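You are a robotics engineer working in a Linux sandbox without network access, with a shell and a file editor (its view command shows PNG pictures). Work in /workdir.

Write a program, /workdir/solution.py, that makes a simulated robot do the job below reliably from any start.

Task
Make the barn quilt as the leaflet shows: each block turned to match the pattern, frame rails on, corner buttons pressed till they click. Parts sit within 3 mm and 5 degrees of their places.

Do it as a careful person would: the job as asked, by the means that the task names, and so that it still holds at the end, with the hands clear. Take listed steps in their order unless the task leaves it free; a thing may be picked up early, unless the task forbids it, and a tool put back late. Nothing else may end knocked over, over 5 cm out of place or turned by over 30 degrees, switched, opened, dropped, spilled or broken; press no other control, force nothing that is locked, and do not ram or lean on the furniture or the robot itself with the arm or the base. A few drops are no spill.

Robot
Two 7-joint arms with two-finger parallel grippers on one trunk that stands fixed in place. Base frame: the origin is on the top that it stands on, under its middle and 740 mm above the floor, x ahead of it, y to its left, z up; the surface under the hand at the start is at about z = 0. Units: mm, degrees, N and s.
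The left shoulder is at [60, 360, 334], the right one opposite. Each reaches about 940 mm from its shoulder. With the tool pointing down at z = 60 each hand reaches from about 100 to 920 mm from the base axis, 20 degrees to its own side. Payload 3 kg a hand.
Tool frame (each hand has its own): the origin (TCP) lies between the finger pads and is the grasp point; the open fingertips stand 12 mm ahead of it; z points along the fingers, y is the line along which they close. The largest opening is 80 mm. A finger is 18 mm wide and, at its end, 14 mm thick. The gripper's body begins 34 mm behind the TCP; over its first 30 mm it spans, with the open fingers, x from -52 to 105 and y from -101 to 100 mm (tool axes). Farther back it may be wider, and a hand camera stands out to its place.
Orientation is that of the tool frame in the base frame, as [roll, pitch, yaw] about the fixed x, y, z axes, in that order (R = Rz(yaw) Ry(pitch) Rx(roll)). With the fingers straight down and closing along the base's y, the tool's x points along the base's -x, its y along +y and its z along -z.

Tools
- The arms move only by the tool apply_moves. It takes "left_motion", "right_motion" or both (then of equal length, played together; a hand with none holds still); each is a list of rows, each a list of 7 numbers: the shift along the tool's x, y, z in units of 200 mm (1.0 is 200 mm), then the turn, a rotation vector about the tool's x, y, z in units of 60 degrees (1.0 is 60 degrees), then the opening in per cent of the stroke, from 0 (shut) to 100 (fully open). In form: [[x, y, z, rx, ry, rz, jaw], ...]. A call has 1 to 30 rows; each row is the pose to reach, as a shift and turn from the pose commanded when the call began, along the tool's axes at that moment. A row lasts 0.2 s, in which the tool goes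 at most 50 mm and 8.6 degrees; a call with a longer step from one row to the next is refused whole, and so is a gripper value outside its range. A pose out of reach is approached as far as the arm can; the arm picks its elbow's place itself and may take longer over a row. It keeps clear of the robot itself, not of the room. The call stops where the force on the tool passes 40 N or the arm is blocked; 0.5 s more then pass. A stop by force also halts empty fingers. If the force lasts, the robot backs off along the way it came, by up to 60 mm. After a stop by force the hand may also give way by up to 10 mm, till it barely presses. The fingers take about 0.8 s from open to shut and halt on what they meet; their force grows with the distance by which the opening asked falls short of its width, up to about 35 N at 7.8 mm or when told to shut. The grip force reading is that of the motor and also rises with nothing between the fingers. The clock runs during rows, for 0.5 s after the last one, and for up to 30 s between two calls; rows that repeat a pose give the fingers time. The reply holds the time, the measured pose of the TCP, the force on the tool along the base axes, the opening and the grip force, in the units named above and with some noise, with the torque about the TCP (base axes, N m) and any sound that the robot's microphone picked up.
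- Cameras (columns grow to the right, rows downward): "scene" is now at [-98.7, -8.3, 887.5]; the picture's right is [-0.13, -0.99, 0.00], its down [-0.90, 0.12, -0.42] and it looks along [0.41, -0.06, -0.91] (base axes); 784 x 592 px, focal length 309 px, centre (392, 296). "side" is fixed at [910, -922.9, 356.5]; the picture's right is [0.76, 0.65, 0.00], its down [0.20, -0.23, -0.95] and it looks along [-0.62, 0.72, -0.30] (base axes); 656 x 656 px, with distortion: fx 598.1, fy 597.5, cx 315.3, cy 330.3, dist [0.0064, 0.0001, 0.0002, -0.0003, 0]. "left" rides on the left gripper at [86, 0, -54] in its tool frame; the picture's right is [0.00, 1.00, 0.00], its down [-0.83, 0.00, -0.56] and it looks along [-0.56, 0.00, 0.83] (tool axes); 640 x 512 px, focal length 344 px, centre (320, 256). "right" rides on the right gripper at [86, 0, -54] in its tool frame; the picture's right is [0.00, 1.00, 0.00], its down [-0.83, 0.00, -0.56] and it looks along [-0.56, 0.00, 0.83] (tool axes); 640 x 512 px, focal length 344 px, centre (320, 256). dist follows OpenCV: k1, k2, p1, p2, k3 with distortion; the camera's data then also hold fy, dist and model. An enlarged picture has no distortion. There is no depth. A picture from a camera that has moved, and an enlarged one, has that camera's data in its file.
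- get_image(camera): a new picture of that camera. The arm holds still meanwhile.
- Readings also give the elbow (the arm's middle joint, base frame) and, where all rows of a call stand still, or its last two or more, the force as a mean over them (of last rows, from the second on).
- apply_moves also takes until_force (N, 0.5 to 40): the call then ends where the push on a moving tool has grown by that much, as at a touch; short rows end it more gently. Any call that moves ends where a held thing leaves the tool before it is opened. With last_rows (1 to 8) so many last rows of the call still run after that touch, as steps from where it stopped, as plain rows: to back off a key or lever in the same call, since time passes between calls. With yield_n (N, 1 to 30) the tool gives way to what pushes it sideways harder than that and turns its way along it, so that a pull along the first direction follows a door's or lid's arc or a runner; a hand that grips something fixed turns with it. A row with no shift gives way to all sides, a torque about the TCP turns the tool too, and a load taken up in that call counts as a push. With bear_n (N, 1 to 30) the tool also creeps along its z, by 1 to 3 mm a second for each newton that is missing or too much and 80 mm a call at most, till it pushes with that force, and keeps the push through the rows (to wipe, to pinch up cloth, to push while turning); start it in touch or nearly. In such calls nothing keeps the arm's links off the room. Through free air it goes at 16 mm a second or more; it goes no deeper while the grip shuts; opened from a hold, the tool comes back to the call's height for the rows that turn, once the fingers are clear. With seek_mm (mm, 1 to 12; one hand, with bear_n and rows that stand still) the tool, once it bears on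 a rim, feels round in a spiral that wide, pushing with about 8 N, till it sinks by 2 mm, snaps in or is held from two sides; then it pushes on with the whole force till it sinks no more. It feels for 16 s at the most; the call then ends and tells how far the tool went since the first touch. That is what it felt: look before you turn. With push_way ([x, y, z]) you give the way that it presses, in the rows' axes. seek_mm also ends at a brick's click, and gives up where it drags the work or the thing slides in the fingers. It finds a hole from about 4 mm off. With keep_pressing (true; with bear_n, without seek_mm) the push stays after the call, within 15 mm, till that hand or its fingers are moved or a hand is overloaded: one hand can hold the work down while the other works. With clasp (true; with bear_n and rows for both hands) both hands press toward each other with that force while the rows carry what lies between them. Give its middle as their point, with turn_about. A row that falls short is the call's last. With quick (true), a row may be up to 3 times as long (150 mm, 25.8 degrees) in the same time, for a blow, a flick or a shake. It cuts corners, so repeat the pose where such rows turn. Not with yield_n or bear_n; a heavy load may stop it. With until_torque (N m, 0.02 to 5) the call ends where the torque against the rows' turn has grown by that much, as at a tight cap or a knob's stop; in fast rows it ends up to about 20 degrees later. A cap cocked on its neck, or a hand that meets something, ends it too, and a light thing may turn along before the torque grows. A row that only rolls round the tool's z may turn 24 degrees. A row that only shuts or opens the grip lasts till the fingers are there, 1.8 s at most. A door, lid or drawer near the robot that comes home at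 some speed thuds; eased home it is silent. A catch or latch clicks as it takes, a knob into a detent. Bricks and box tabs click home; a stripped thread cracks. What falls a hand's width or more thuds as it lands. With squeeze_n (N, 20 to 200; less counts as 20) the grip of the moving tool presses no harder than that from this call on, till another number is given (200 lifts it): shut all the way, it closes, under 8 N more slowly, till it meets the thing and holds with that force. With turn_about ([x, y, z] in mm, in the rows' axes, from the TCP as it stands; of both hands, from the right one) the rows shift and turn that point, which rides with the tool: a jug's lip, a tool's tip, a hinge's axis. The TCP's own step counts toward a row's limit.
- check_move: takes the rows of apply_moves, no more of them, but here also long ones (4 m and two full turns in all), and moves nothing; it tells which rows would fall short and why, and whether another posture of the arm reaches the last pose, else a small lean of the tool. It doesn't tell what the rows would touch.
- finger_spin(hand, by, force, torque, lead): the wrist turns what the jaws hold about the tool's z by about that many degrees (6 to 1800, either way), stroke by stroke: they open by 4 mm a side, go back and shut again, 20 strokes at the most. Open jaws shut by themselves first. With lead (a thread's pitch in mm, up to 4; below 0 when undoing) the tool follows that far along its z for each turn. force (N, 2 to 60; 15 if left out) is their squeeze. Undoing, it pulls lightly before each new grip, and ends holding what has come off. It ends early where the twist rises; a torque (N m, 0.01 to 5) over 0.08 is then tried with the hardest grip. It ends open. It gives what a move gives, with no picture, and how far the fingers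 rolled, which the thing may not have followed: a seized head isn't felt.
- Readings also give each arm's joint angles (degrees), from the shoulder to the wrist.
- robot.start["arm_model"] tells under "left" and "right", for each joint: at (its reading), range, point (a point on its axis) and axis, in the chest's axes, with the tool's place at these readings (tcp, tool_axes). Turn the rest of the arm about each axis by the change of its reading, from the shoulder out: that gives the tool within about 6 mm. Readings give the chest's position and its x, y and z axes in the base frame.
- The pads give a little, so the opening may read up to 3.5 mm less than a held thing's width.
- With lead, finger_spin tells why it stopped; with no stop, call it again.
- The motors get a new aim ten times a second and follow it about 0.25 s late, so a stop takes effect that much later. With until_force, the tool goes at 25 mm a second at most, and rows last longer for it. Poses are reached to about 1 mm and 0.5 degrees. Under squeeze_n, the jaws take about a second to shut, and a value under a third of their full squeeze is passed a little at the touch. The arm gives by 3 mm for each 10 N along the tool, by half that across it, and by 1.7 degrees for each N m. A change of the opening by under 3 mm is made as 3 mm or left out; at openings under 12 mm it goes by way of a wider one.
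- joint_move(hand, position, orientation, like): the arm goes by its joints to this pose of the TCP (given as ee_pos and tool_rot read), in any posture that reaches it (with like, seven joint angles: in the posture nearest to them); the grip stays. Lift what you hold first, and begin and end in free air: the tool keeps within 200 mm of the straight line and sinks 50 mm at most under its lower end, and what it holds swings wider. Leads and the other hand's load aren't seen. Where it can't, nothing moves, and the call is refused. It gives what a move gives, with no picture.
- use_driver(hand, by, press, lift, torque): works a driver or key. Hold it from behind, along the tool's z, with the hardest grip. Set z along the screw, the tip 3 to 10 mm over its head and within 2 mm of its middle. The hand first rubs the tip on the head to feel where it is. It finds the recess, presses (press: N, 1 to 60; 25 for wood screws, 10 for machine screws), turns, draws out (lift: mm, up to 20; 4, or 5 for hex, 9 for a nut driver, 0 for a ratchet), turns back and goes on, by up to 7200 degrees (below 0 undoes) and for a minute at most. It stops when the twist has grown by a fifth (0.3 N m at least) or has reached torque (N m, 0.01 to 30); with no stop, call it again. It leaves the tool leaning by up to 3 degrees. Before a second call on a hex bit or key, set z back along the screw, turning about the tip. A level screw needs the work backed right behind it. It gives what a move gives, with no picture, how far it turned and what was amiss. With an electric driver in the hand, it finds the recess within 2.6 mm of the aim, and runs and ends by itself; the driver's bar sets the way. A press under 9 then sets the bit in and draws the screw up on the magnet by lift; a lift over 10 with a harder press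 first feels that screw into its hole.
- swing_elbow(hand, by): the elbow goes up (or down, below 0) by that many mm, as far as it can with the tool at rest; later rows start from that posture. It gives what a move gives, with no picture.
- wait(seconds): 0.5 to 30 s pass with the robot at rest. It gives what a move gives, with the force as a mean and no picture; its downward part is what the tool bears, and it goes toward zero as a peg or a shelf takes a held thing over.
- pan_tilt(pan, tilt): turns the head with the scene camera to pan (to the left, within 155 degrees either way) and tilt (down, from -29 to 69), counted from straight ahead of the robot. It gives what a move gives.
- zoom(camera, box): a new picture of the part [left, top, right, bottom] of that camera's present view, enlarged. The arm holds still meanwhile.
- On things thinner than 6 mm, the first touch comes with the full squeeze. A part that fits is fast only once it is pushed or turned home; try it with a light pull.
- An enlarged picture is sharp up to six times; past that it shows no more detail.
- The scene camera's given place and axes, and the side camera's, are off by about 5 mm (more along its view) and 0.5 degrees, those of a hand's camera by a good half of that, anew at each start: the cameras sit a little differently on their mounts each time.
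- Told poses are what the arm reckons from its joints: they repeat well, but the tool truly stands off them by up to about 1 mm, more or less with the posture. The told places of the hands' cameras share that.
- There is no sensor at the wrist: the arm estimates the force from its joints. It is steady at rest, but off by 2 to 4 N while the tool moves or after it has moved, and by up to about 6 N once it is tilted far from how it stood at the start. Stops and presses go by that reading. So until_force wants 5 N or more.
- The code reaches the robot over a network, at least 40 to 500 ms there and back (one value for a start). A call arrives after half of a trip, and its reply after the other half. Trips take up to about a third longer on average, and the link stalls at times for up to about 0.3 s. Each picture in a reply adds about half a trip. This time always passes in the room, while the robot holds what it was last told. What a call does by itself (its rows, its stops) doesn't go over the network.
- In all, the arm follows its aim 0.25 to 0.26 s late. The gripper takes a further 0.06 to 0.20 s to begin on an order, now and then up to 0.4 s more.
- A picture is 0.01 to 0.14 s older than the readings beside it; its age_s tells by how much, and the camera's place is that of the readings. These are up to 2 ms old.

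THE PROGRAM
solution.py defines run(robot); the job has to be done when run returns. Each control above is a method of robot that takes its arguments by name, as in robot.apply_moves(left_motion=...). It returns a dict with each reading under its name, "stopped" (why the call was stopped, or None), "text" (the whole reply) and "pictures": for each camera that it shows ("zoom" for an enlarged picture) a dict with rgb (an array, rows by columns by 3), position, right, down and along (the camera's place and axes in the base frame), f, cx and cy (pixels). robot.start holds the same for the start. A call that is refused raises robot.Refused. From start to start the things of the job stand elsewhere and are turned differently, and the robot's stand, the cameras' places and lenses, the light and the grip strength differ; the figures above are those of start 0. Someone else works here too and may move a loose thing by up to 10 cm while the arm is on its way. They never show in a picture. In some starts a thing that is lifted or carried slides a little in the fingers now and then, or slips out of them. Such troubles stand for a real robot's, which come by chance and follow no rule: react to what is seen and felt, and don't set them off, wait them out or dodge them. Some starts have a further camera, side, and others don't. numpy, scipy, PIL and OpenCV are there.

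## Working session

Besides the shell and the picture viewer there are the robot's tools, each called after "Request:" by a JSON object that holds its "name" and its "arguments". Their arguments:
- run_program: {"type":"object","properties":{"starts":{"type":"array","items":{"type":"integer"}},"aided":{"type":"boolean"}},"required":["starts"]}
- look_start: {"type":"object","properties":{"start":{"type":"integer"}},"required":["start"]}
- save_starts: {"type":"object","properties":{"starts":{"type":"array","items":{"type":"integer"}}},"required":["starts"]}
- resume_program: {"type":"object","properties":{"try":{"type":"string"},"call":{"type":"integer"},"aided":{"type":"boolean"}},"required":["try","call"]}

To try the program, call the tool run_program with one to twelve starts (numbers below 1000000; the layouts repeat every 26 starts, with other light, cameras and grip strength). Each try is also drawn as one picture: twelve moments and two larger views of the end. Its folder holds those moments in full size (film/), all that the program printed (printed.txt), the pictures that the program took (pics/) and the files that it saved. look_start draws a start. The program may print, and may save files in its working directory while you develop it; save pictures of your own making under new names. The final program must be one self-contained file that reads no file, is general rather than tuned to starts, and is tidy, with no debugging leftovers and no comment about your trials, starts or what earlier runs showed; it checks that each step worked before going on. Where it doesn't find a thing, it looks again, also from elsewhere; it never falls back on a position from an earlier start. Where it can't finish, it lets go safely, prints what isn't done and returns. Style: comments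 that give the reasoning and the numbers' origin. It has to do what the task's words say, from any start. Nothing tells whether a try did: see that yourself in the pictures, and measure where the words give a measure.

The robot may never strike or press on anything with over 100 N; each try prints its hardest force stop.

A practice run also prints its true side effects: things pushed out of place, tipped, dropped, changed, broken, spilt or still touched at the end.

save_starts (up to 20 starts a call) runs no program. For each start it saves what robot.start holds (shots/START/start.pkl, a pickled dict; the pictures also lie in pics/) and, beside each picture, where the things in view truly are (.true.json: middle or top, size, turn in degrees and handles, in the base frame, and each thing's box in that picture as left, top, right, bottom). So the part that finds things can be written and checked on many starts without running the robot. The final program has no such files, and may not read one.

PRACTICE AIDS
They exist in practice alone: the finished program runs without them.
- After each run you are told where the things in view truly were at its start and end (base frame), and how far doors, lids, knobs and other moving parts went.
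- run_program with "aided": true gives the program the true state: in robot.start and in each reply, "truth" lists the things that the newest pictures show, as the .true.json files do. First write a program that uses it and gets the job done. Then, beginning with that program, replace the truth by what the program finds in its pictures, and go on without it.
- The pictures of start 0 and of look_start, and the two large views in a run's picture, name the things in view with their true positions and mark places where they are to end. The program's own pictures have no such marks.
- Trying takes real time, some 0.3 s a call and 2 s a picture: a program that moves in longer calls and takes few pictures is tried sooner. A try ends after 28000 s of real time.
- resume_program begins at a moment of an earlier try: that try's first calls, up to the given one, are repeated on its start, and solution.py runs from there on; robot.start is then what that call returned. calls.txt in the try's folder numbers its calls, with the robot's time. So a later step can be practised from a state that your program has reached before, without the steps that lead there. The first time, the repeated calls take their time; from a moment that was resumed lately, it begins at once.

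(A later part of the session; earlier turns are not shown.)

View /tmp/o.png

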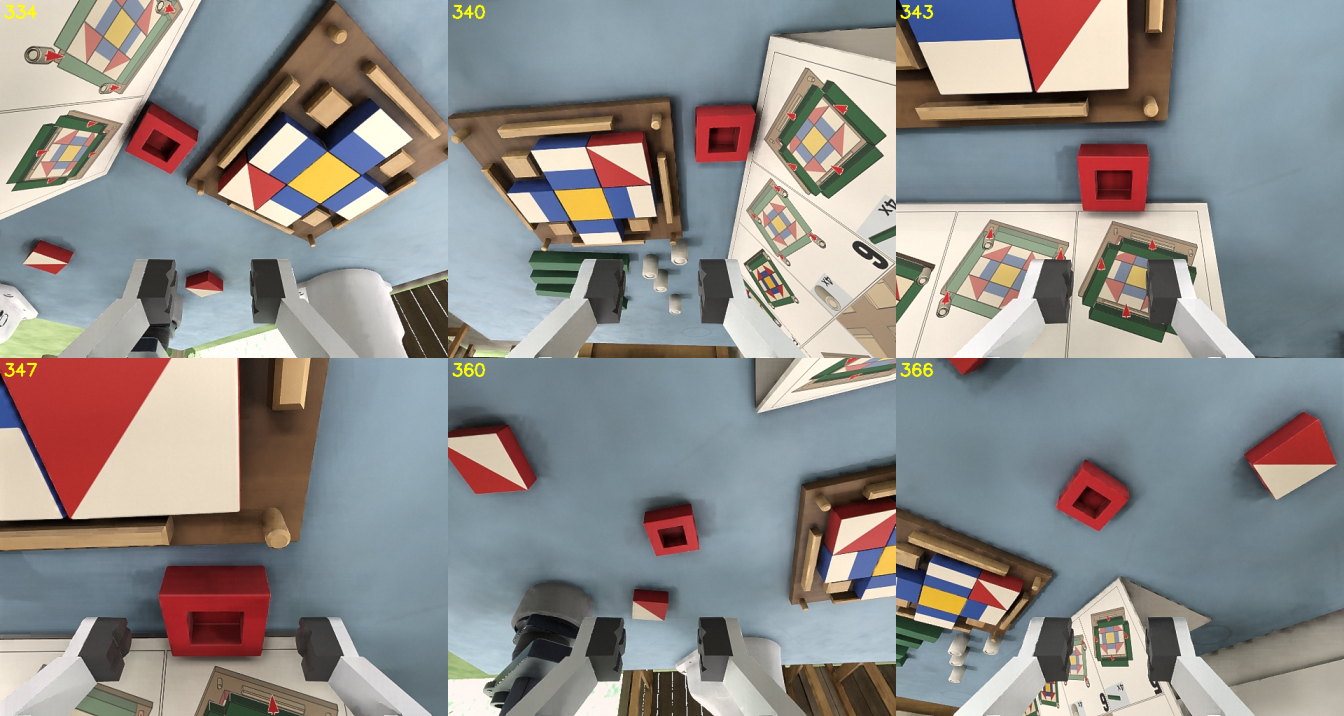

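```bash
cd /workdir; . dev/f.sh; for s in 34 33; do echo == $s; f 012_start$s 0 2000 | grep -v -E "^(right|chest|head|the right)|held counts|miss |down |seek|press |share |is in place|REFUSED" | cut -c1-130 | head -70; done
```

```text
== 34
[0] DROPS [(0.0, 0.9, 0.0), (9.0, 0.5, 20.0), (16.0, 0.85, 20.0)]
[41] 60 s: the thing is not where it was
[61] 89 s: the right hand has set a blue striped block aside
[82] 120 s: the right hand has set a red triangle block aside
[104] 146 s: the board is slid into easy reach
[116] DROP yellow block [ 350.6 -190.6   49.7] 0.0
[118] 168 s: a part has been dropped for the test
[130] worth 1.19 1.06 [(0.93, 15)]
[130] socket 0.92 1.00 14.64
[130] stray yellow block (array([ 351. , -187.1,   22.4]), 14.64, 136.24)
[147] 210 s: the right hand has set a yellow block aside
[211] 297 s: a part has slipped out of the fingers
[223] worth 0.87 0.79 [(0.93, 1)]
[223] stray blue striped block (array([240.3,  67.1,  -1.8]), 0.97, -42.75)
[303] 443 s: a part has slipped out of the fingers
[315] worth 0.98 0.92 [(0.93, 2)]
[315] stray blue striped block (array([113.5,  49.6,  -1.8]), 1.65, -133.83)
[329] 486 s: a part has slipped out of the fingers
[341] worth 0.90 0.81 [(0.93, 1)]
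[341] stray blue striped block (array([196.6,  -2.8,  -2.1]), 1.08, -156.73)
[458] 670 s: a part has slipped out of the fingers
[467] 692 s: the left arm did not come to its posture
[495] worth 0.87 0.65 [(0.92, 1)]
[495] stray red triangle block (array([141.1, 168.7,  -0.6]), 3.77, 120.05)
[542] DROP frame rail [ 460.8 -359.    57.8] 20.0
[544] 820 s: a part has been dropped for the test
[556] worth 0.93 0.90 [(0.93, 0), (0.79, 101), (0.93, 180)]
[556] socket 0.92 0.47 0.45
[556] stray frame rail (array([ 506.4, -390.6,   18.4]), 179.54, -164.19)
[567] 861 s: a part has slipped out of the fingers
[579] worth 1.02 0.96 [(0.63, 15), (0.41, 74), (0.61, 18)]
[579] socket 0.88 0.22 14.90
[579] stray frame rail (array([ 570.4, -484.9,   29.4]), 165.09, -162.44)
[590] 903 s: a part has slipped out of the fingers
[602] worth 0.87 0.78 [(0.96, 2), (0.74, 82), (0.75, 82)]
[602] socket 0.85 0.47 1.96
[602] stray frame rail (array([ 637.1, -678.2,   19.5]), 178.03, 71.70)
[610] 934 s: the right arm can't go the planned way
[629] 971 s: the right hand has set a frame rail aside
[640] worth 1.13 0.77 [(0.6, 90), (0.63, 90), (0.98, 90)]
[640] socket 0.65 0.99 90.15
[640] stray frame rail (array([253.6,  32.2,  67. ]), 90.15, 120.53)
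[656] 1020 s: the right hand has set a frame rail aside
[663] 1041 s: the left arm did not come to its posture
[673] worth 0.91 0.94 [(1.0, 0), (0.77, 81), (0.77, 81)]
[673] socket 0.99 1.00 0.31
[673] stray frame rail (array([145.2, 139.4,  -0. ]), 0.31, -171.35)
[772] 1211 s: a part has slipped out of the fingers
[784] worth 0.86 0.89 [(0.84, 1), (0.73, 101), (0.73, 70)]
[784] socket 0.85 0.98 1.07
[784] stray frame rail (array([232.2,  60.3,  -1.4]), 1.07, 179.65)
[904] 1404 s: the right hand has set a corner button aside
[918] DROP corner button [ 278.6 -223.6   63.2] 20.0
[920] 1425 s: a part has been dropped for the test
[932] worth 1.08 0.98 [(0.69, 177)]
[932] socket 0.93 1.11 3.19
[932] stray corner button (array([ 201.7, -295.5,    1.9]), 3.19, -62.79)
[966] inspect [1.0, 1.0, 1.0, 1.0, 1.0, 1.0, 1.0, 1.0, 1.0, 0.98, 1.0, 0.98, 1.0, 1.0, 1.0, 1.0, 1.0]
[966] 1492 s: the quilt is finished
== 33
[0] DROPS [(4.0, 0.85, 0.0), (8.0, 0.9, 0.0), (12.0, 0.95, 0.0)]
[42] 63 s: a part has slipped out of the fingers
[54] worth 0.76 0.48 [(0.89, 0)]
[54] socket 0.82 1.00 0.45
[54] stray yellow block (array([294.7, 128. ,  -1.4]), 0.45, -95.69)
[61] 94 s: the thing is not where it was
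[187] 277 s: the right hand has set a blue striped block aside
[201] DROP blue striped block [259.5 -51.6  50.5] 0.0
[203] 300 s: a part has been dropped for the test
[215] worth 0.76 0.69 [(0.84, 14)]
[215] stray blue striped block (array([251.8, -43. ,  30.2]), 13.85, -150.63)
[232] 349 s: the right hand has set a blue striped block aside
[245] 365 s: a part has slipped out of the fingers
[257] worth 0.77 0.73 [(0.93, 1)]
[257] stray blue striped block (array([216.5,  26.7,   0.6]), 0.60, -160.30)
[350] 517 s: a part has slipped out of the fingers
[377] worth 0.87 0.72 [(0.97, 0)]
[377] stray red triangle block (array([119.8, 146.4,   0.2]), 0.25, 60.64)
[425] DROP red triangle block [ 256.1 -125.5   49.6] 0.0
[427] 661 s: a part has been dropped for the test
[439] worth 0.85 0.65 [(0.9, 0)]
[439] stray red triangle block (array([ 260.7, -125.9,   32.3]), 0.44, 175.20)
[456] 708 s: the right hand has set a red triangle block aside
[584] 886 s: the right hand has set a frame rail aside
[599] DROP frame rail [ 235.7 -130.6   49.8] 0.0
[601] 910 s: a part has been dropped for the test
[613] worth 1.03 0.93 [(0.9, 1), (0.55, 90), (0.9, 1)]
[613] socket 0.99 1.00 0.67
[613] stray frame rail (array([ 235.7, -129.9,   32.3]), 0.67, 91.80)
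[630] 959 s: the right hand has set a frame rail aside
[781] inspect [1.0, 1.0, 1.0, 1.0, 1.0, 1.0, 1.0, 1.0, 1.0, 0.98, 1.0, 1.0, 1.0, 1.0, 1.0, 1.0, 1.0]
[781] 1168 s: the quilt is finished
```

```bash
cd /workdir; python dev/calls.py 012_start27 1-8 | cut -c1-200;  python dev/calls.py 012_start26 433-438 474-478 490 | cut -c1-220; python dev/calls.py 012_start34 463-468 | cut -c1-220
```

```text
2 get_image scene
3 apply l 4 3.0 [557.9, -72.6, 380.2] [-179    0  179] [   3   29  -57  -85   24  101 -100] w 30.0 F [-1.0, -1.2, 0.1] 
4 joint l [ 14  -1 -48 -91  19  84 -87] 5.8 [533.0, 118.0, 530.3] [ 160    9 -171] [ 14  -1 -49 -91  19  84 -88] w 30.0 F [3.2, -0.2, -2.4] 
5 joint l [ 25 -32 -40 -97  14  67 -75] 7.5 [389.0, 242.4, 647.6] [ 149   14 -158] [ 24 -31 -39 -97  14  67 -76] w 30.0 F [0.1, -1.4, -1.3] 
6 joint l [  35  -62  -31 -103    9   50  -63] 9.0 [191.7, 255.5, 678.0] [ 149   18 -141] [   3  -46  -28 -101   17   43  -91] w 30.0 F [1.4, -2.4, -1.8] 
7 apply l 1 9.8 [191.7, 255.4, 679.0] [ 148   18 -141] [   3  -46  -28 -101   17   43  -91] w 30.0 F [1.1, -1.4, -1.9] 
8 joint l [  45  -55  -15 -117    8   56  -47] 13.0 [206.2, 432.1, 619.0] [ 159   -4 -135] [  43  -54  -14 -117    9   56  -48] w 30.0 F [3.0, -2.2, 0.0] 
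433 apply l 1 752.5 [197.0, -62.0, 59.1] [179  19  12] [ -30   22  -35 -144  -17  156   74] w 60.2 F [-0.4, -1.9, -1.4] 
434 apply l 3 754.0 [196.2, -62.1, 128.8] [179  19  12] [ -25    8  -41 -145  -24  145   76] w 60.2 F [0.5, -1.0, 0.0] 
435 apply l 1 755.4 [196.3, -62.2, 128.6] [179  19  12] [ -25    9  -41 -145  -24  145   76] w 30.2 F [0.3, -1.0, 0.2] 
436 joint l [   3  -26  -26 -122  -12   97   48] 759.0 [432.9, 143.3, 467.7] [-179    0   67] [   2  -26  -26 -122  -12   98   48] w 30.2 F [1.0, -0.9, -0.2] 
437 joint l [ 31 -61 -11 -99   0  50  20] 762.2 [147.1, 328.7, 722.5] [165  -4 140] [-56 -50  -1 -95  19  37 -47] w 30.2 F [1.5, -1.3, -0.8] 
438 joint l [ -5 -47  -1 -94  17  42 -48] 766.9 [177.6, 401.3, 724.0] [ 166   -2 -170] [ -4 -47  -1 -94  17  42 -47] w 30.2 F [0.6, -0.7, 0.2] 
474 joint r [-125  -10    0 -125    0  115    0] 853.1 [-224.9, -767.4, 365.4] [-180    0  100] [-120  -10   -4 -125    0  115    0] w 30.2 F [1.2, 0.9, 0.7] 
475 joint l [ 107  -38    2 -104    0   82  -35] 858.0 [-61.4, 664.6, 688.5] [179  16 -79] [ 106  -38    3 -105    0   82  -36] w 30.2 F [0.7, 0.0, -0.6] 
476 joint l [ 95 -67   1 -84  -1  50 -70] 860.1 [77.3, 613.5, 726.5] [175  15 -78] [ 82 -42  -2 -98   8  69 -62] w 30.2 F [-0.7, -3.5, 1.8] stops so far: 1, the hardest at 43 N | stopped (left hand): the force on the too
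477 joint l [  54  -62  -16  -91  -11   50 -147] 863.4 [85.7, 610.0, 729.2] [175  15 -82] [ 80 -42  -2 -97   8  68 -60] w 30.2 F [0.0, -3.8, 0.9] stops so far: 2, the hardest at 43 N | stopped (left hand): the force on t
478 joint l [  31  -56   -2 -100    0   50 -119] 867.9 [155.6, 400.6, 712.6] [-175    3  -75] [  32  -55   -2 -100    0   49 -118] w 30.2 F [0.2, 0.4, -0.6] stops so far: 2, the hardest at 43 N
490 joint l [  5 -62  -5 -93 -13  50  89] 894.5 [99.4, 274.6, 753.9] [165 -10  39] [-48 -56  -7 -94   6  52  48] w 30.2 F [4.0, -1.6, -0.7] stops so far: 2, the hardest at 43 N
463 joint r [ -33   -6    4 -133    6  126   57] 681.3 [497.3, -587.1, 287.5] [175  -1 134] [ -30   -6    1 -133    6  127   57] w 29.7 F [-2.0, -0.6, 1.1] 
464 joint r [ -79   -8    2 -129    3  120   28] 684.1 [180.6, -841.4, 325.3] [177   0 117] [ -76   -8    0 -129    3  120   29] w 29.7 F [-2.0, -1.4, -0.4] 
465 joint r [-125  -10    0 -125    0  115    0] 686.3 [-225.3, -766.9, 364.9] [179   0  99] [-120  -10   -4 -125    0  115    0] w 29.7 F [-1.4, -1.2, 2.4] 
466 joint l [ 107  -34    2 -109    0   82  -46] 690.2 [-70.7, 686.6, 630.2] [-178    8  -68] [ 108  -34    2 -109    0   82  -46] w 29.7 F [0.1, 0.0, -1.2] 
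467 joint l [ 96 -59   0 -93   0  50 -92] 692.5 [66.2, 658.5, 627.7] [-175   -2 -105] [  84  -35    3 -107   -1   68  -32] w 29.7 F [-0.9, -1.0, -0.4] stops so far: 1, the hardest at 40 N | stopped (left hand): the force
468 joint l [ 45 -52   1 -70  -1  59 -54] 696.3 [85.1, 392.2, 886.7] [-169   40 -120] [ 44 -52   0 -70   0  59 -55] w 29.7 F [-1.4, 0.2, -1.8] stops so far: 1, the hardest at 40 N
```

```bash
cd /workdir; cat > /tmp/t.py <<'E'
exec(open('/workdir/dev/real.py').read())
for name,c in (('012_start26',476),('012_start26',477),('012_start34',467)):
    R=Run(name);job=load_snap(name,c);r=R.reading(c);m=Motion('left',job.map.room,postures(r)['right'],[])
    print(why(m,postures(r)['left'],EMPTY_FINGERS),yaw_of(job.map.room.table),job.map.room.table[:2,3],job.map.room.half)
    print(r['text'][:900] if c==476 else '')
# how far does the robot's posture part from the asked one, against the wrist's distance from the first axis
rows=[]
for d in sorted(glob.glob('/workdir/runs/01[02]_*')):
    L=pickle.load(open(d+'/calls.pkl','rb'))
    for n,kw,r in L:
        if n=='joint_move':
            h=kw['hand'];q=np.array(kw['like'])*SIGNS[h]+ZEROS[h];w=link_frames(h,q)[5,:2,3]-SHOULDERS[h]
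            rows.append((np.hypot(*w),-1 if isinstance(r,str) else apart(h,q,postures(r)[h]),*q))
A=np.array(rows)
for lo,hi in ((0,50),(50,100),(100,130),(130,160),(160,200),(200,250),(250,300),(300,400),(400,900)):
    a=A[(A[:,0]>=lo)&(A[:,0]<hi)];b=a[a[:,1]>=0,1];print(lo,hi,len(a),'refused',(a[:,1]<0).sum(),np.percentile(b,[50,90,100]) if len(b) else '')
print(A[(A[:,1]>40)])
E
python /tmp/t.py
```

```text
{'room': (-33, [154, 614, 780])} 44.5 [ 391.6  -196.82] [427.39 705.91]
time_s: 860.1
left_ee_pos: [77.3, 613.5, 726.5]
left_tool_rot: [175.9, 15.6, -78.4]
left_contact_force: [-0.7, -3.5, 1.8]
left_moment: [0.33, -0.14, -0.27]
left_width: 30.2
left_grip_force: 0.1
left_joint angles: [-82.1, -42.4, 2.0, 98.7, -8.6, 110.5, 17.7]
left_elbow: [42.0, 209.1, 623.0]
right_ee_pos: [-225.2, -767.2, 365.1]
right_tool_rot: [-180.0, 0.1, 100.1]
right_contact_force: [1.0, 1.6, 0.1]
right_moment: [-0.05, 0.25, 0.03]
right_width: 30.2
right_grip_force: 0.1
right_joint angles: [-120.8, -10.1, -4.0, 125.0, -0.7, 65.0, -44.6]
right_elbow: [42.1, -379.1, 660.1]
chest position: [0.1, 0.1, 334.0]
chest axes: [[1.0, -0.0001, 0.0], [0.0001, 1.0, 0.0001], [0.0, -0.0001, 1.0]]
head pan, tilt: [-21.7, 66.1]
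stops so far: 1, the hardest at 43 N
stopped (left hand): the force on the tool passed its limit at 43 N (the readings are from after the stop); the commanded pose is now the mea
{'room': (-33, [163, 605, 783])} 44.5 [ 391.6  -196.82] [427.39 705.91]

{'room': (-45, [131, 642, 694]), 'loadroom': (3,)} 44.5 [ 341.61 -149.33] [421.34 749.36]

0 50 15 refused 3 [ 1.58 14.41 22.2 ]
50 100 20 refused 1 [  3.82  18.03 365.19]
100 130 6 refused 0 [ 14.48 274.48 329.68]
130 160 7 refused 0 [  3.51  92.17 217.46]
160 200 6 refused 0 [  7.59 203.07 391.07]
200 250 174 refused 47 [  2.3    7.76 370.03]
250 300 233 refused 16 [  2.24   5.01 151.57]
300 400 302 refused 18 [  2.1    5.68 543.9 ]
400 900 303 refused 17 [  3.58   7.74 307.99]
[[ 367.9   264.95   -4.6    -1.21  -31.41 -145.33   -8.17  153.26 -185.64]
 [ 344.37  104.51   -5.75  -23.81  -45.56 -144.38  -37.97  142.01 -176.64]
 [ 342.39  187.65  -24.35  -18.61  -33.31 -145.58  -31.82  145.01 -185.64]
 [ 336.47  230.85  -23.8   -22.31  -35.51 -145.43  -36.37  140.96 -185.54]
 [ 323.94  283.64  -22.9   -27.86  -34.81 -145.18  -39.57  134.76 -185.54]
 [ 300.01  543.9     1.8   -52.91  -47.36 -142.69  -60.31  109.75 -174.77]
 [ 355.75   51.92  -69.36    8.43   -3.55 -148.24   -5.26  155.56 -177.44]
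 [ 353.96   97.7   -95.7     5.44   19.29 -148.68  -15.82  158.76 -185.89]
 [ 359.88  131.95 -107.85   10.64   33.89 -147.48  -26.47  155.41 -185.74]
 [ 357.7    41.26  -89.21   12.23   37.68 -147.81  -38.8   158.01 -171.69]
 [ 357.93  132.06  -86.3     9.84   25.99 -147.83  -28.22  156.96 -185.54]
 [ 354.46  227.79  -82.3     1.99   17.49 -148.48  -17.82  161.51 -184.34]
 [ 350.98  206.56 -129.92   21.69   64.63 -149.02  -54.11  140.97 -191.48]
 [ 379.74  258.    -68.8     1.66    1.14 -143.28   -3.47  150.59 -173.25]
 [ 347.68  172.64  -22.71  -22.93  -44.81 -143.59  -30.78  142.55 -184.43]
 [ 333.25  424.55  -31.26  -23.98  -32.91 -144.59  -29.48  141.2  -200.28]
 [ 349.79  360.83  -70.02    1.94    2.09 -149.39    4.05  161.19 -236.66]
 [ 498.06   97.19  -48.47    6.57   -2.85 -110.22   -3.11  123.98 -179.43]
 [ 524.42  137.14  -89.72   22.52   36.1  -112.02  -15.41  134.03 -184.08]
 [ 537.69   47.84 -110.87   43.04   62.93 -109.99  -43.85  124.38 -169.  ]
 [ 534.94   88.77  -89.49   35.04   42.17 -111.1   -19.62  148.58 -180.18]
 [ 537.74   74.36  -94.03   43.09   45.45 -110.16  -36.38  141.82 -174.02]
 [ 516.36  110.99  -90.18   30.55   36.69 -115.48  -60.06  147.31 -170.99]
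 [ 519.03  164.87  -86.32   36.42   31.15 -114.32  -42.71  138.83 -184.33]
 [ 519.94  178.92  -69.77   29.17   12.75 -114.57  -28.06  137.23 -184.18]
 [ 520.08   79.27  -92.46   29.78   28.79 -114.62  -13.81  130.74 -176.47]
 [ 521.89  141.16  -86.62   32.27   24.3  -114.02  -18.51  136.98 -184.18]
 [ 521.45  118.24  -77.26   22.06   19.35 -113.63  -23.94  123.23 -179.04]
 [ 530.57   96.27  -99.88   34.91   45.3  -112.11  -37.95  120.14 -173.87]
 [ 540.25  238.09  -80.89   32.61   25.39 -109.82  -38.29  118.77 -206.56]
 [ 521.47  147.54  -65.46   27.62   -5.74 -114.28   -0.43  145.53 -192.01]
 [ 517.1   280.13  -63.99   24.27    0.56 -115.26    0.75  149.51 -229.11]
 [ 517.1   283.28  -63.99   24.27    0.56 -115.26    0.75  149.51 -229.11]
 [ 519.99  307.99  -40.95   20.75  -17.63 -113.73   13.8   147.16 -227.78]
 [ 517.1   280.92  -63.99   24.27    0.56 -115.26    0.75  149.51 -229.11]
 [ 517.1   281.51  -63.99   24.27    0.56 -115.26    0.75  149.51 -229.11]
 [ 517.1   281.96  -63.99   24.27    0.56 -115.26    0.75  149.51 -229.11]
 [ 119.74  329.68   31.75  -61.48  -11.48  -99.13    0.43   50.     20.49]
 [ 225.86  370.03   95.24  -67.45    1.21  -84.63   -1.37   50.    -70.56]
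 [ 193.53  391.07   54.95  -62.66  -16.69  -91.46  -11.65   50.   -147.44]
 [ 120.44  219.28    5.47  -62.01   -5.88  -93.64  -13.1    50.     89.03]
 [ 266.88  151.57   35.94  -62.74  -31.92 -103.12    9.39   50.    -63.7 ]
 [  82.64  365.19   96.64  -59.23    0.02  -93.28   -0.04   50.    -92.67]
 [ 155.49  217.46   99.32  -59.48   -3.64  -83.07   -4.95   50.    -19.93]]
```

```bash
cd /workdir; cat > /tmp/t.py <<'E'
exec(open('/workdir/dev/real.py').read())
np.set_printoptions(precision=0)
rows=[]
for d in sorted(glob.glob('/workdir/runs/01[02]_*')):
    L=pickle.load(open(d+'/calls.pkl','rb'));prev=L[0][2]
    for k,(n,kw,r) in enumerate(L):
        if n=='joint_move':
            h=kw['hand'];q=np.array(kw['like'])*SIGNS[h]+ZEROS[h]
            if q[6]>-165: rows.append((d[-11:],k,h[0],-1 if isinstance(r,str) else int(apart(h,q,postures(r)[h])),q,postures(prev)[h],None if isinstance(r,str) else postures(r)[h],link_frames(h,q)[4,:3,3],tool_at(h,q)[:3,3]))
        if isinstance(r,dict) and 'left_joint angles' in r and n!='check_move': prev=r
pickle.dump(rows,open('/tmp/jm.pkl','wb'))
seen=set()
for r in sorted(rows,key=lambda r:r[4][1]):
    key=tuple(np.int32(r[4]/4))
    if r[4][1]<-46 and key not in seen: seen.add(key);print(*r[:5],'elbow',r[7],'got',r[6] if r[3]>20 else '')
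E
python /tmp/t.py | cut -c1-190
```

```text
012_start34 469 l -1 [  6. -69.  -1. -33.  -1.  50. -77.] elbow [-205.  328.  523.] got 
/010_start9 7 l 10 [ 103.  -69.   -0. -105.   -0.   50.  -88.] elbow [121. 102. 525.] got 
012_start26 394 l 1 [ 14. -68.  -2. -82.  -1.  50. -55.] elbow [-194.  297.  529.] got 
012_start26 476 l 370 [ 95. -67.   1. -85.  -1.  50. -71.] elbow [ 82. 101. 531.] got [ 82. -42.  -2. -99.   9.  70. -63.]
012_start34 677 l 0 [ 55. -66.  19. -96.  20.  50. 115.] elbow [-110.  165.  534.] got 
/010_start2 5 l -1 [-111.  -66.   -4. -126.    0.   60.  -87.] elbow [145. 600. 538.] got 
012_start26 7 l 15 [  88.  -66.   -1. -106.    0.   50.  -27.] elbow [ 55. 106. 540.] got 
012_start34 8 l 17 [  90.  -66.    1. -106.   -0.   50.  -24.] elbow [ 61. 106. 540.] got 
012_start34 472 l 3 [ 16. -65.  -1. -42.  -1.  52. -72.] elbow [-182.  290.  542.] got 
012_start27 9 l 1 [  87.  -64.   -3. -134.    1.   70.   -3.] elbow [ 53. 112. 547.] got 
012_start27 6 l 151 [  36.  -63.  -32. -103.    9.   50.  -64.] elbow [-116.  179.  541.] got [   3.  -46.  -28. -101.   17.   44.  -92.]
012_start26 477 l 391 [  55.  -63.  -17.  -91.  -12.   50. -147.] elbow [-61. 146. 549.] got [ 80. -42.  -2. -98.   8.  69. -61.]
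012_start26 393 l 2 [ 58. -62.   1. -97.  -1.  53. -36.] elbow [-70. 157. 554.] got 
012_start26 490 l 219 [  5. -62.  -6. -94. -13.  50.  89.] elbow [-179.  329.  555.] got [-48. -56.  -7. -94.   6.  53.  48.]
012_start34 676 l 7 [  5. -62.  11. -92.  17.  50.  68.] elbow [-180.  354.  555.] got 
012_start26 437 l 329 [ 32. -61. -11. -99.   0.  50.  20.] elbow [-135.  220.  556.] got [-57. -50.  -2. -95.  20.  37. -48.]
012_start34 470 l 0 [ 25. -61.  -0. -52.  -1.  55. -66.] elbow [-153.  258.  560.] got 
012_start34 663 l 217 [ 99. -59.  -4. -83.  -5.  50. -20.] elbow [102. 133. 565.] got [ 42. -52. -12. -81.  20.  44. -62.]
012_start34 467 l 365 [ 97. -59.   0. -93.  -0.  50. -93.] elbow [ 86. 132. 567.] got [  85.  -36.    4. -107.   -1.   68.  -32.]
/010_start2 8 l 18 [-100.  -58.   -5. -124.   -0.   67.  -86.] elbow [ 90. 581. 573.] got 
/010_start9 239 l -1 [ 104.  -57.   -2. -103.    0.   50.  -92.] elbow [117. 146. 574.] got 
012_start34 675 l 3 [-45. -57.   3. -88.  14.  50.  21.] elbow [-92. 520. 575.] got 
012_start26 493 l 21 [  97.  -57.   -0. -115.    1.   58.   17.] elbow [ 85. 143. 576.] got [  92.  -57.    1. -115.    2.   58.   14.]
012_start26 492 l 15 [  48.  -57.   -3. -108.    3.   56.   28.] elbow [-83. 195. 577.] got 
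012_start26 491 l 0 [  -0.  -56.   -5. -101.    4.   54.   38.] elbow [-158.  353.  577.] got 
012_start34 7 l 1 [  46.  -56.    0. -107.   -0.   57.  -43.] elbow [-91. 203. 578.] got 
012_start26 390 l -1 [ 101.  -56.    3. -112.   -1.   55.  -17.] elbow [ 96. 146. 578.] got 
012_start26 478 l 4 [  32.  -56.   -2. -101.   -0.   50. -119.] elbow [-122.  244.  579.] got 
012_start27 8 l 8 [  45.  -55.  -16. -117.    9.   57.  -47.] elbow [-75. 192. 580.] got 
/010_start9 295 l 6 [136. -53. -20. -65.  47.  50. -16.] elbow [229. 236. 585.] got 
012_start34 468 l 4 [ 46. -52.   1. -70.  -1.  59. -55.] elbow [-81. 218. 592.] got 
/010_start9 242 l 1 [  42.  -52.   -0. -100.   -0.   50.  -99.] elbow [-86. 226. 593.] got 
/010_start9 6 l 1 [ 43. -51.  -1. -95.   0.  50. -88.] elbow [-82. 226. 596.] got 
012_start34 497 l 1 [ -14.  -50.    1. -101.    4.   51.  -34.] elbow [-125.  409.  599.] got 
012_start26 6 l 4 [ 29. -50.  -1. -93.   0.  50. -35.] elbow [-106.  266.  599.] got 
012_start31 6 l 1 [ 36. -50.  -1. -95.   1.  50. -57.] elbow [-91. 247. 601.] got 
/010_start2 6 l 15 [ -92.  -49.   -4. -122.    0.   73.  -87.] elbow [ 61. 545. 603.] got 
012_start34 498 l 7 [  42.  -49.    1. -100.    2.   52.  -30.] elbow [-77. 240. 605.] got 
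/010_start0 8 l 11 [113. -48.  -0. -76.   0.  50. -80.] elbow [131. 196. 607.] got 
012_start26 438 l 3 [ -5. -47.  -1. -95.  17.  42. -48.] elbow [-117.  374.  608.] got 
012_start27 161 r 9 [  98.  -47.   -0. -171.  -29.  112.   36.] elbow [  84. -535.  609.] got 
012_start34 6 l 1 [   2.  -47.   -0. -108.   -1.   64.  -62.] elbow [-116.  353.  609.] got 
/010_start9 243 l 8 [ -19.  -47.    1.  -96.   -0.   50. -106.] elbow [-103.  419.  611.] got 
/010_start9 294 l 3 [ 80. -47. -41. -70.  37.  50. -49.] elbow [ 80. 166. 596.] got 
012_start34 499 l 3 [ 98. -46.   2. -99.   0.  52. -26.] elbow [ 82. 190. 612.] got 
```

```bash
cd /workdir; cat > /tmp/t2.py <<'E'
exec(open('/workdir/dev/real.py').read())
np.set_printoptions(precision=0)
rows=pickle.load(open('/tmp/jm.pkl','rb'));out=[]
for r in rows:
    h={'l':'left','r':'right'}[r[2]];q,p=r[4],r[5];Q=p+np.linspace(0,1,21)[:,None]*(q-p);F=link_frames(h,Q);P=F[:,8,:3,3];B=ball_centres(F)
    d=P[-1]-P[0];t=np.clip((P-P[0])@d/max(d@d,1),0,1);dev=np.linalg.norm(P-P[0]-t[:,None]*d,axis=1).max();sink=min(P[0,2],P[-1,2])-P[:,2].min()
    head=(np.linalg.norm(B-[-110,0,870],axis=-1)-BALL_RADIUS).min()
    pole=(np.hypot(B[...,1],(B-POLE_FOOT)@np.cross(POLE_AXIS,[0,1,0]))-BALL_RADIUS)[:,MOVING].min()
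    slf=(ball_gaps(B[:,WRIST],B[:,SHOULDER],BALL_RADIUS[SHOULDER])-BALL_RADIUS[WRIST]).min()
    fore=(ball_gaps(B[:,BALL_LINK==8],B[:,(BALL_LINK==5)|(BALL_LINK==4)],BALL_RADIUS[(BALL_LINK==5)|(BALL_LINK==4)])-BALL_RADIUS[BALL_LINK==8]).min(1)
    keep=min((outside(np.linalg.norm(B[:,WRIST,:2]-at,axis=-1)-BASE_RADIUS,B[:,WRIST,2]-BASE_TOP)-KEPT_OFF).min() for at in SHOULDERS.values())
    out.append((r,int(dev),int(sink),int(head),int(pole),int(slf),int(fore.min()),int(fore[-1]),int(keep)))
pickle.dump(out,open('/tmp/jm2.pkl','wb'))
print('dev sink head pole self fore foreEnd keep')
seen=set()
for o in out:
    r=o[0];key=tuple(np.int32(r[4]/10))
    if (r[3]>40 or r[3]<0) and key not in seen: seen.add(key);print(r[0][-7:],*r[1:4],np.int32(r[5]).tolist(),np.int32(r[4]).tolist(),*o[1:])
ok=np.array([o[1:] for o in out if 0<=o[0][3]<=40]);print(np.percentile(ok,[0,1,5,50,95,99,100],axis=0))
E
python /tmp/t2.py | cut -c1-190 | sed 's/, / /g'
```

```text
dev sink head pole self fore foreEnd keep
_start2 5 l -1 [-73 -32 -4 -117 0 85 -86] [-110 -65 -3 -126 0 60 -86] 41 0 123 55 240 45 45 459
_start9 239 l -1 [111 -33 2 -114 0 82 -91] [104 -57 -1 -102 0 50 -92] 22 0 260 137 234 43 43 492
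start26 177 r -1 [-25 29 81 -161 -47 135 100] [-44 58 85 -170 -57 110 105] 8 1 456 88 63 32 34 41
start26 178 r -1 [-25 29 81 -161 -47 135 100] [-35 43 83 -165 -52 122 102] 2 1 456 88 87 32 33 61
start26 185 r -1 [-47 49 96 -167 -48 114 101] [-46 53 91 -169 -52 112 103] 0 0 546 99 69 32 33 56
start26 390 l -1 [112 -32 2 -118 0 85 -8] [100 -56 3 -111 0 55 -17] 19 0 256 123 231 24 24 471
start26 437 l 329 [2 -26 -26 -122 -12 98 48] [31 -61 -11 -99 0 50 20] 83 0 196 117 227 37 37 416
start26 476 l 370 [106 -38 3 -105 0 82 -36] [95 -67 1 -84 -1 50 -70] 43 0 113 80 224 26 42 566
start26 477 l 391 [82 -42 -2 -98 8 69 -62] [54 -62 -16 -91 -11 50 -147] 51 0 153 57 225 38 51 591
start26 490 l 219 [-9 -38 -7 -127 -14 95 90] [5 -62 -5 -93 -13 50 89] 52 0 255 232 236 43 43 425
start27 6 l 151 [24 -31 -39 -97 14 67 -76] [35 -62 -31 -103 9 50 -63] 20 0 164 69 216 38 38 524
start27 167 r -1 [-15 15 80 -170 -25 119 78] [-45 45 89 -170 -47 120 99] 13 1 373 100 33 25 31 15
start27 168 r -1 [-15 15 80 -170 -25 119 78] [-30 30 84 -170 -36 119 88] 3 1 373 110 33 25 27 15
start27 175 r -1 [-48 42 100 -170 -38 109 93] [-47 44 94 -170 -43 114 96] 0 0 531 106 59 29 30 49
start27 181 r -1 [-37 46 98 -170 -41 118 97] [-26 41 92 -170 -45 118 98] 1 0 513 60 59 31 31 42
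start27 182 r -1 [-37 46 98 -170 -41 118 97] [-32 43 95 -170 -43 118 97] 0 0 522 60 59 31 31 55
start27 185 r -1 [-34 44 97 -170 -41 118 97] [-44 60 97 -170 -47 119 97] 3 0 522 50 60 30 31 62
start27 186 r -1 [-34 44 97 -170 -41 118 97] [-39 52 97 -170 -44 119 97] 0 0 522 54 60 30 31 62
start27 188 r -1 [-34 44 97 -170 -41 118 97] [-23 46 93 -170 -43 120 97] 1 0 518 57 60 30 31 61
start27 200 r -1 [-40 32 85 -159 -42 113 97] [-47 47 88 -171 -54 121 -77] 6 3 496 101 56 24 64 31
start27 203 r -1 [-43 40 86 -165 -48 117 9] [-45 43 87 -168 -51 119 -33] 0 0 541 146 73 40 42 32
start27 208 r -1 [-52 49 97 -168 -47 111 -34] [-49 48 93 -169 -50 116 -55] 0 0 552 119 64 42 51 45
start27 209 r -1 [-52 49 97 -168 -47 111 -34] [-56 56 93 -170 -47 117 -60] 1 0 552 120 62 42 53 47
start27 210 r -1 [-52 49 97 -168 -47 111 -34] [-54 52 95 -169 -47 114 -47] 0 0 552 134 67 42 46 47
start27 212 r -1 [-52 49 97 -168 -47 111 -34] [-47 42 95 -170 -51 110 -53] 1 0 549 129 59 42 49 34
start27 213 r -1 [-52 49 97 -168 -47 111 -34] [-50 45 96 -169 -49 110 -43] 0 0 552 138 66 42 45 38
start27 214 r -1 [-52 49 97 -168 -47 111 -34] [-51 47 97 -169 -48 111 -38] 0 0 552 144 70 42 43 42
start27 215 r -1 [-52 49 97 -168 -47 111 -34] [-63 41 95 -169 -51 119 -59] 1 0 552 153 65 42 52 47
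start27 222 r -1 [-45 32 82 -160 -50 142 -65] [-46 40 85 -165 -52 131 -71] 2 0 507 141 87 56 60 102
start27 225 r -1 [-39 37 87 -162 -50 137 -74] [-43 42 87 -166 -52 129 -75] 0 0 517 107 82 62 63 101
start27 228 r -1 [-41 39 87 -164 -51 133 -75] [-45 57 87 -169 -53 126 -75] 3 0 532 72 68 63 63 87
start27 233 r -1 [-62 42 88 -164 -53 125 -76] [-54 45 88 -167 -53 123 -77] 2 0 580 155 76 64 64 86
start27 235 r -1 [-62 42 88 -164 -53 125 -76] [-67 44 88 -167 -53 121 -77] 0 0 580 221 77 64 64 79
start27 238 r -1 [-62 42 88 -164 -53 125 -76] [-56 53 88 -165 -53 125 -77] 2 0 580 160 88 64 64 114
start27 241 r -1 [-62 42 88 -164 -53 125 -76] [-84 40 88 -165 -53 124 -77] 5 0 580 229 87 64 64 98
start27 242 r -1 [-62 42 88 -164 -53 125 -76] [-73 41 88 -165 -53 125 -77] 1 0 580 229 91 64 64 107
start34 467 l 365 [108 -34 2 -109 0 82 -46] [96 -59 0 -93 0 50 -92] 32 0 204 109 233 30 43 531
start34 469 l -1 [44 -52 0 -70 0 59 -55] [6 -69 -1 -33 -1 50 -76] 75 0 170 127 230 34 47 688
start34 663 l 217 [110 -34 0 -104 -2 82 -9] [99 -59 -3 -83 -4 50 -19] 40 0 191 120 217 24 24 566
[[  0.   0.  94.  33.  23.  24.  24.   0.]
 [  0.   0. 167.  48.  26.  24.  24.  14.]
 [  1.   0. 239.  65.  32.  24.  24.  46.]
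 [ 20.   0. 335. 200. 184.  33.  41. 150.]
 [106.   4. 445. 283. 289.  46.  62. 524.]
 [217.  18. 517. 304. 289.  60.  73. 643.]
 [247.  38. 600. 344. 290.  73.  73. 707.]]
```

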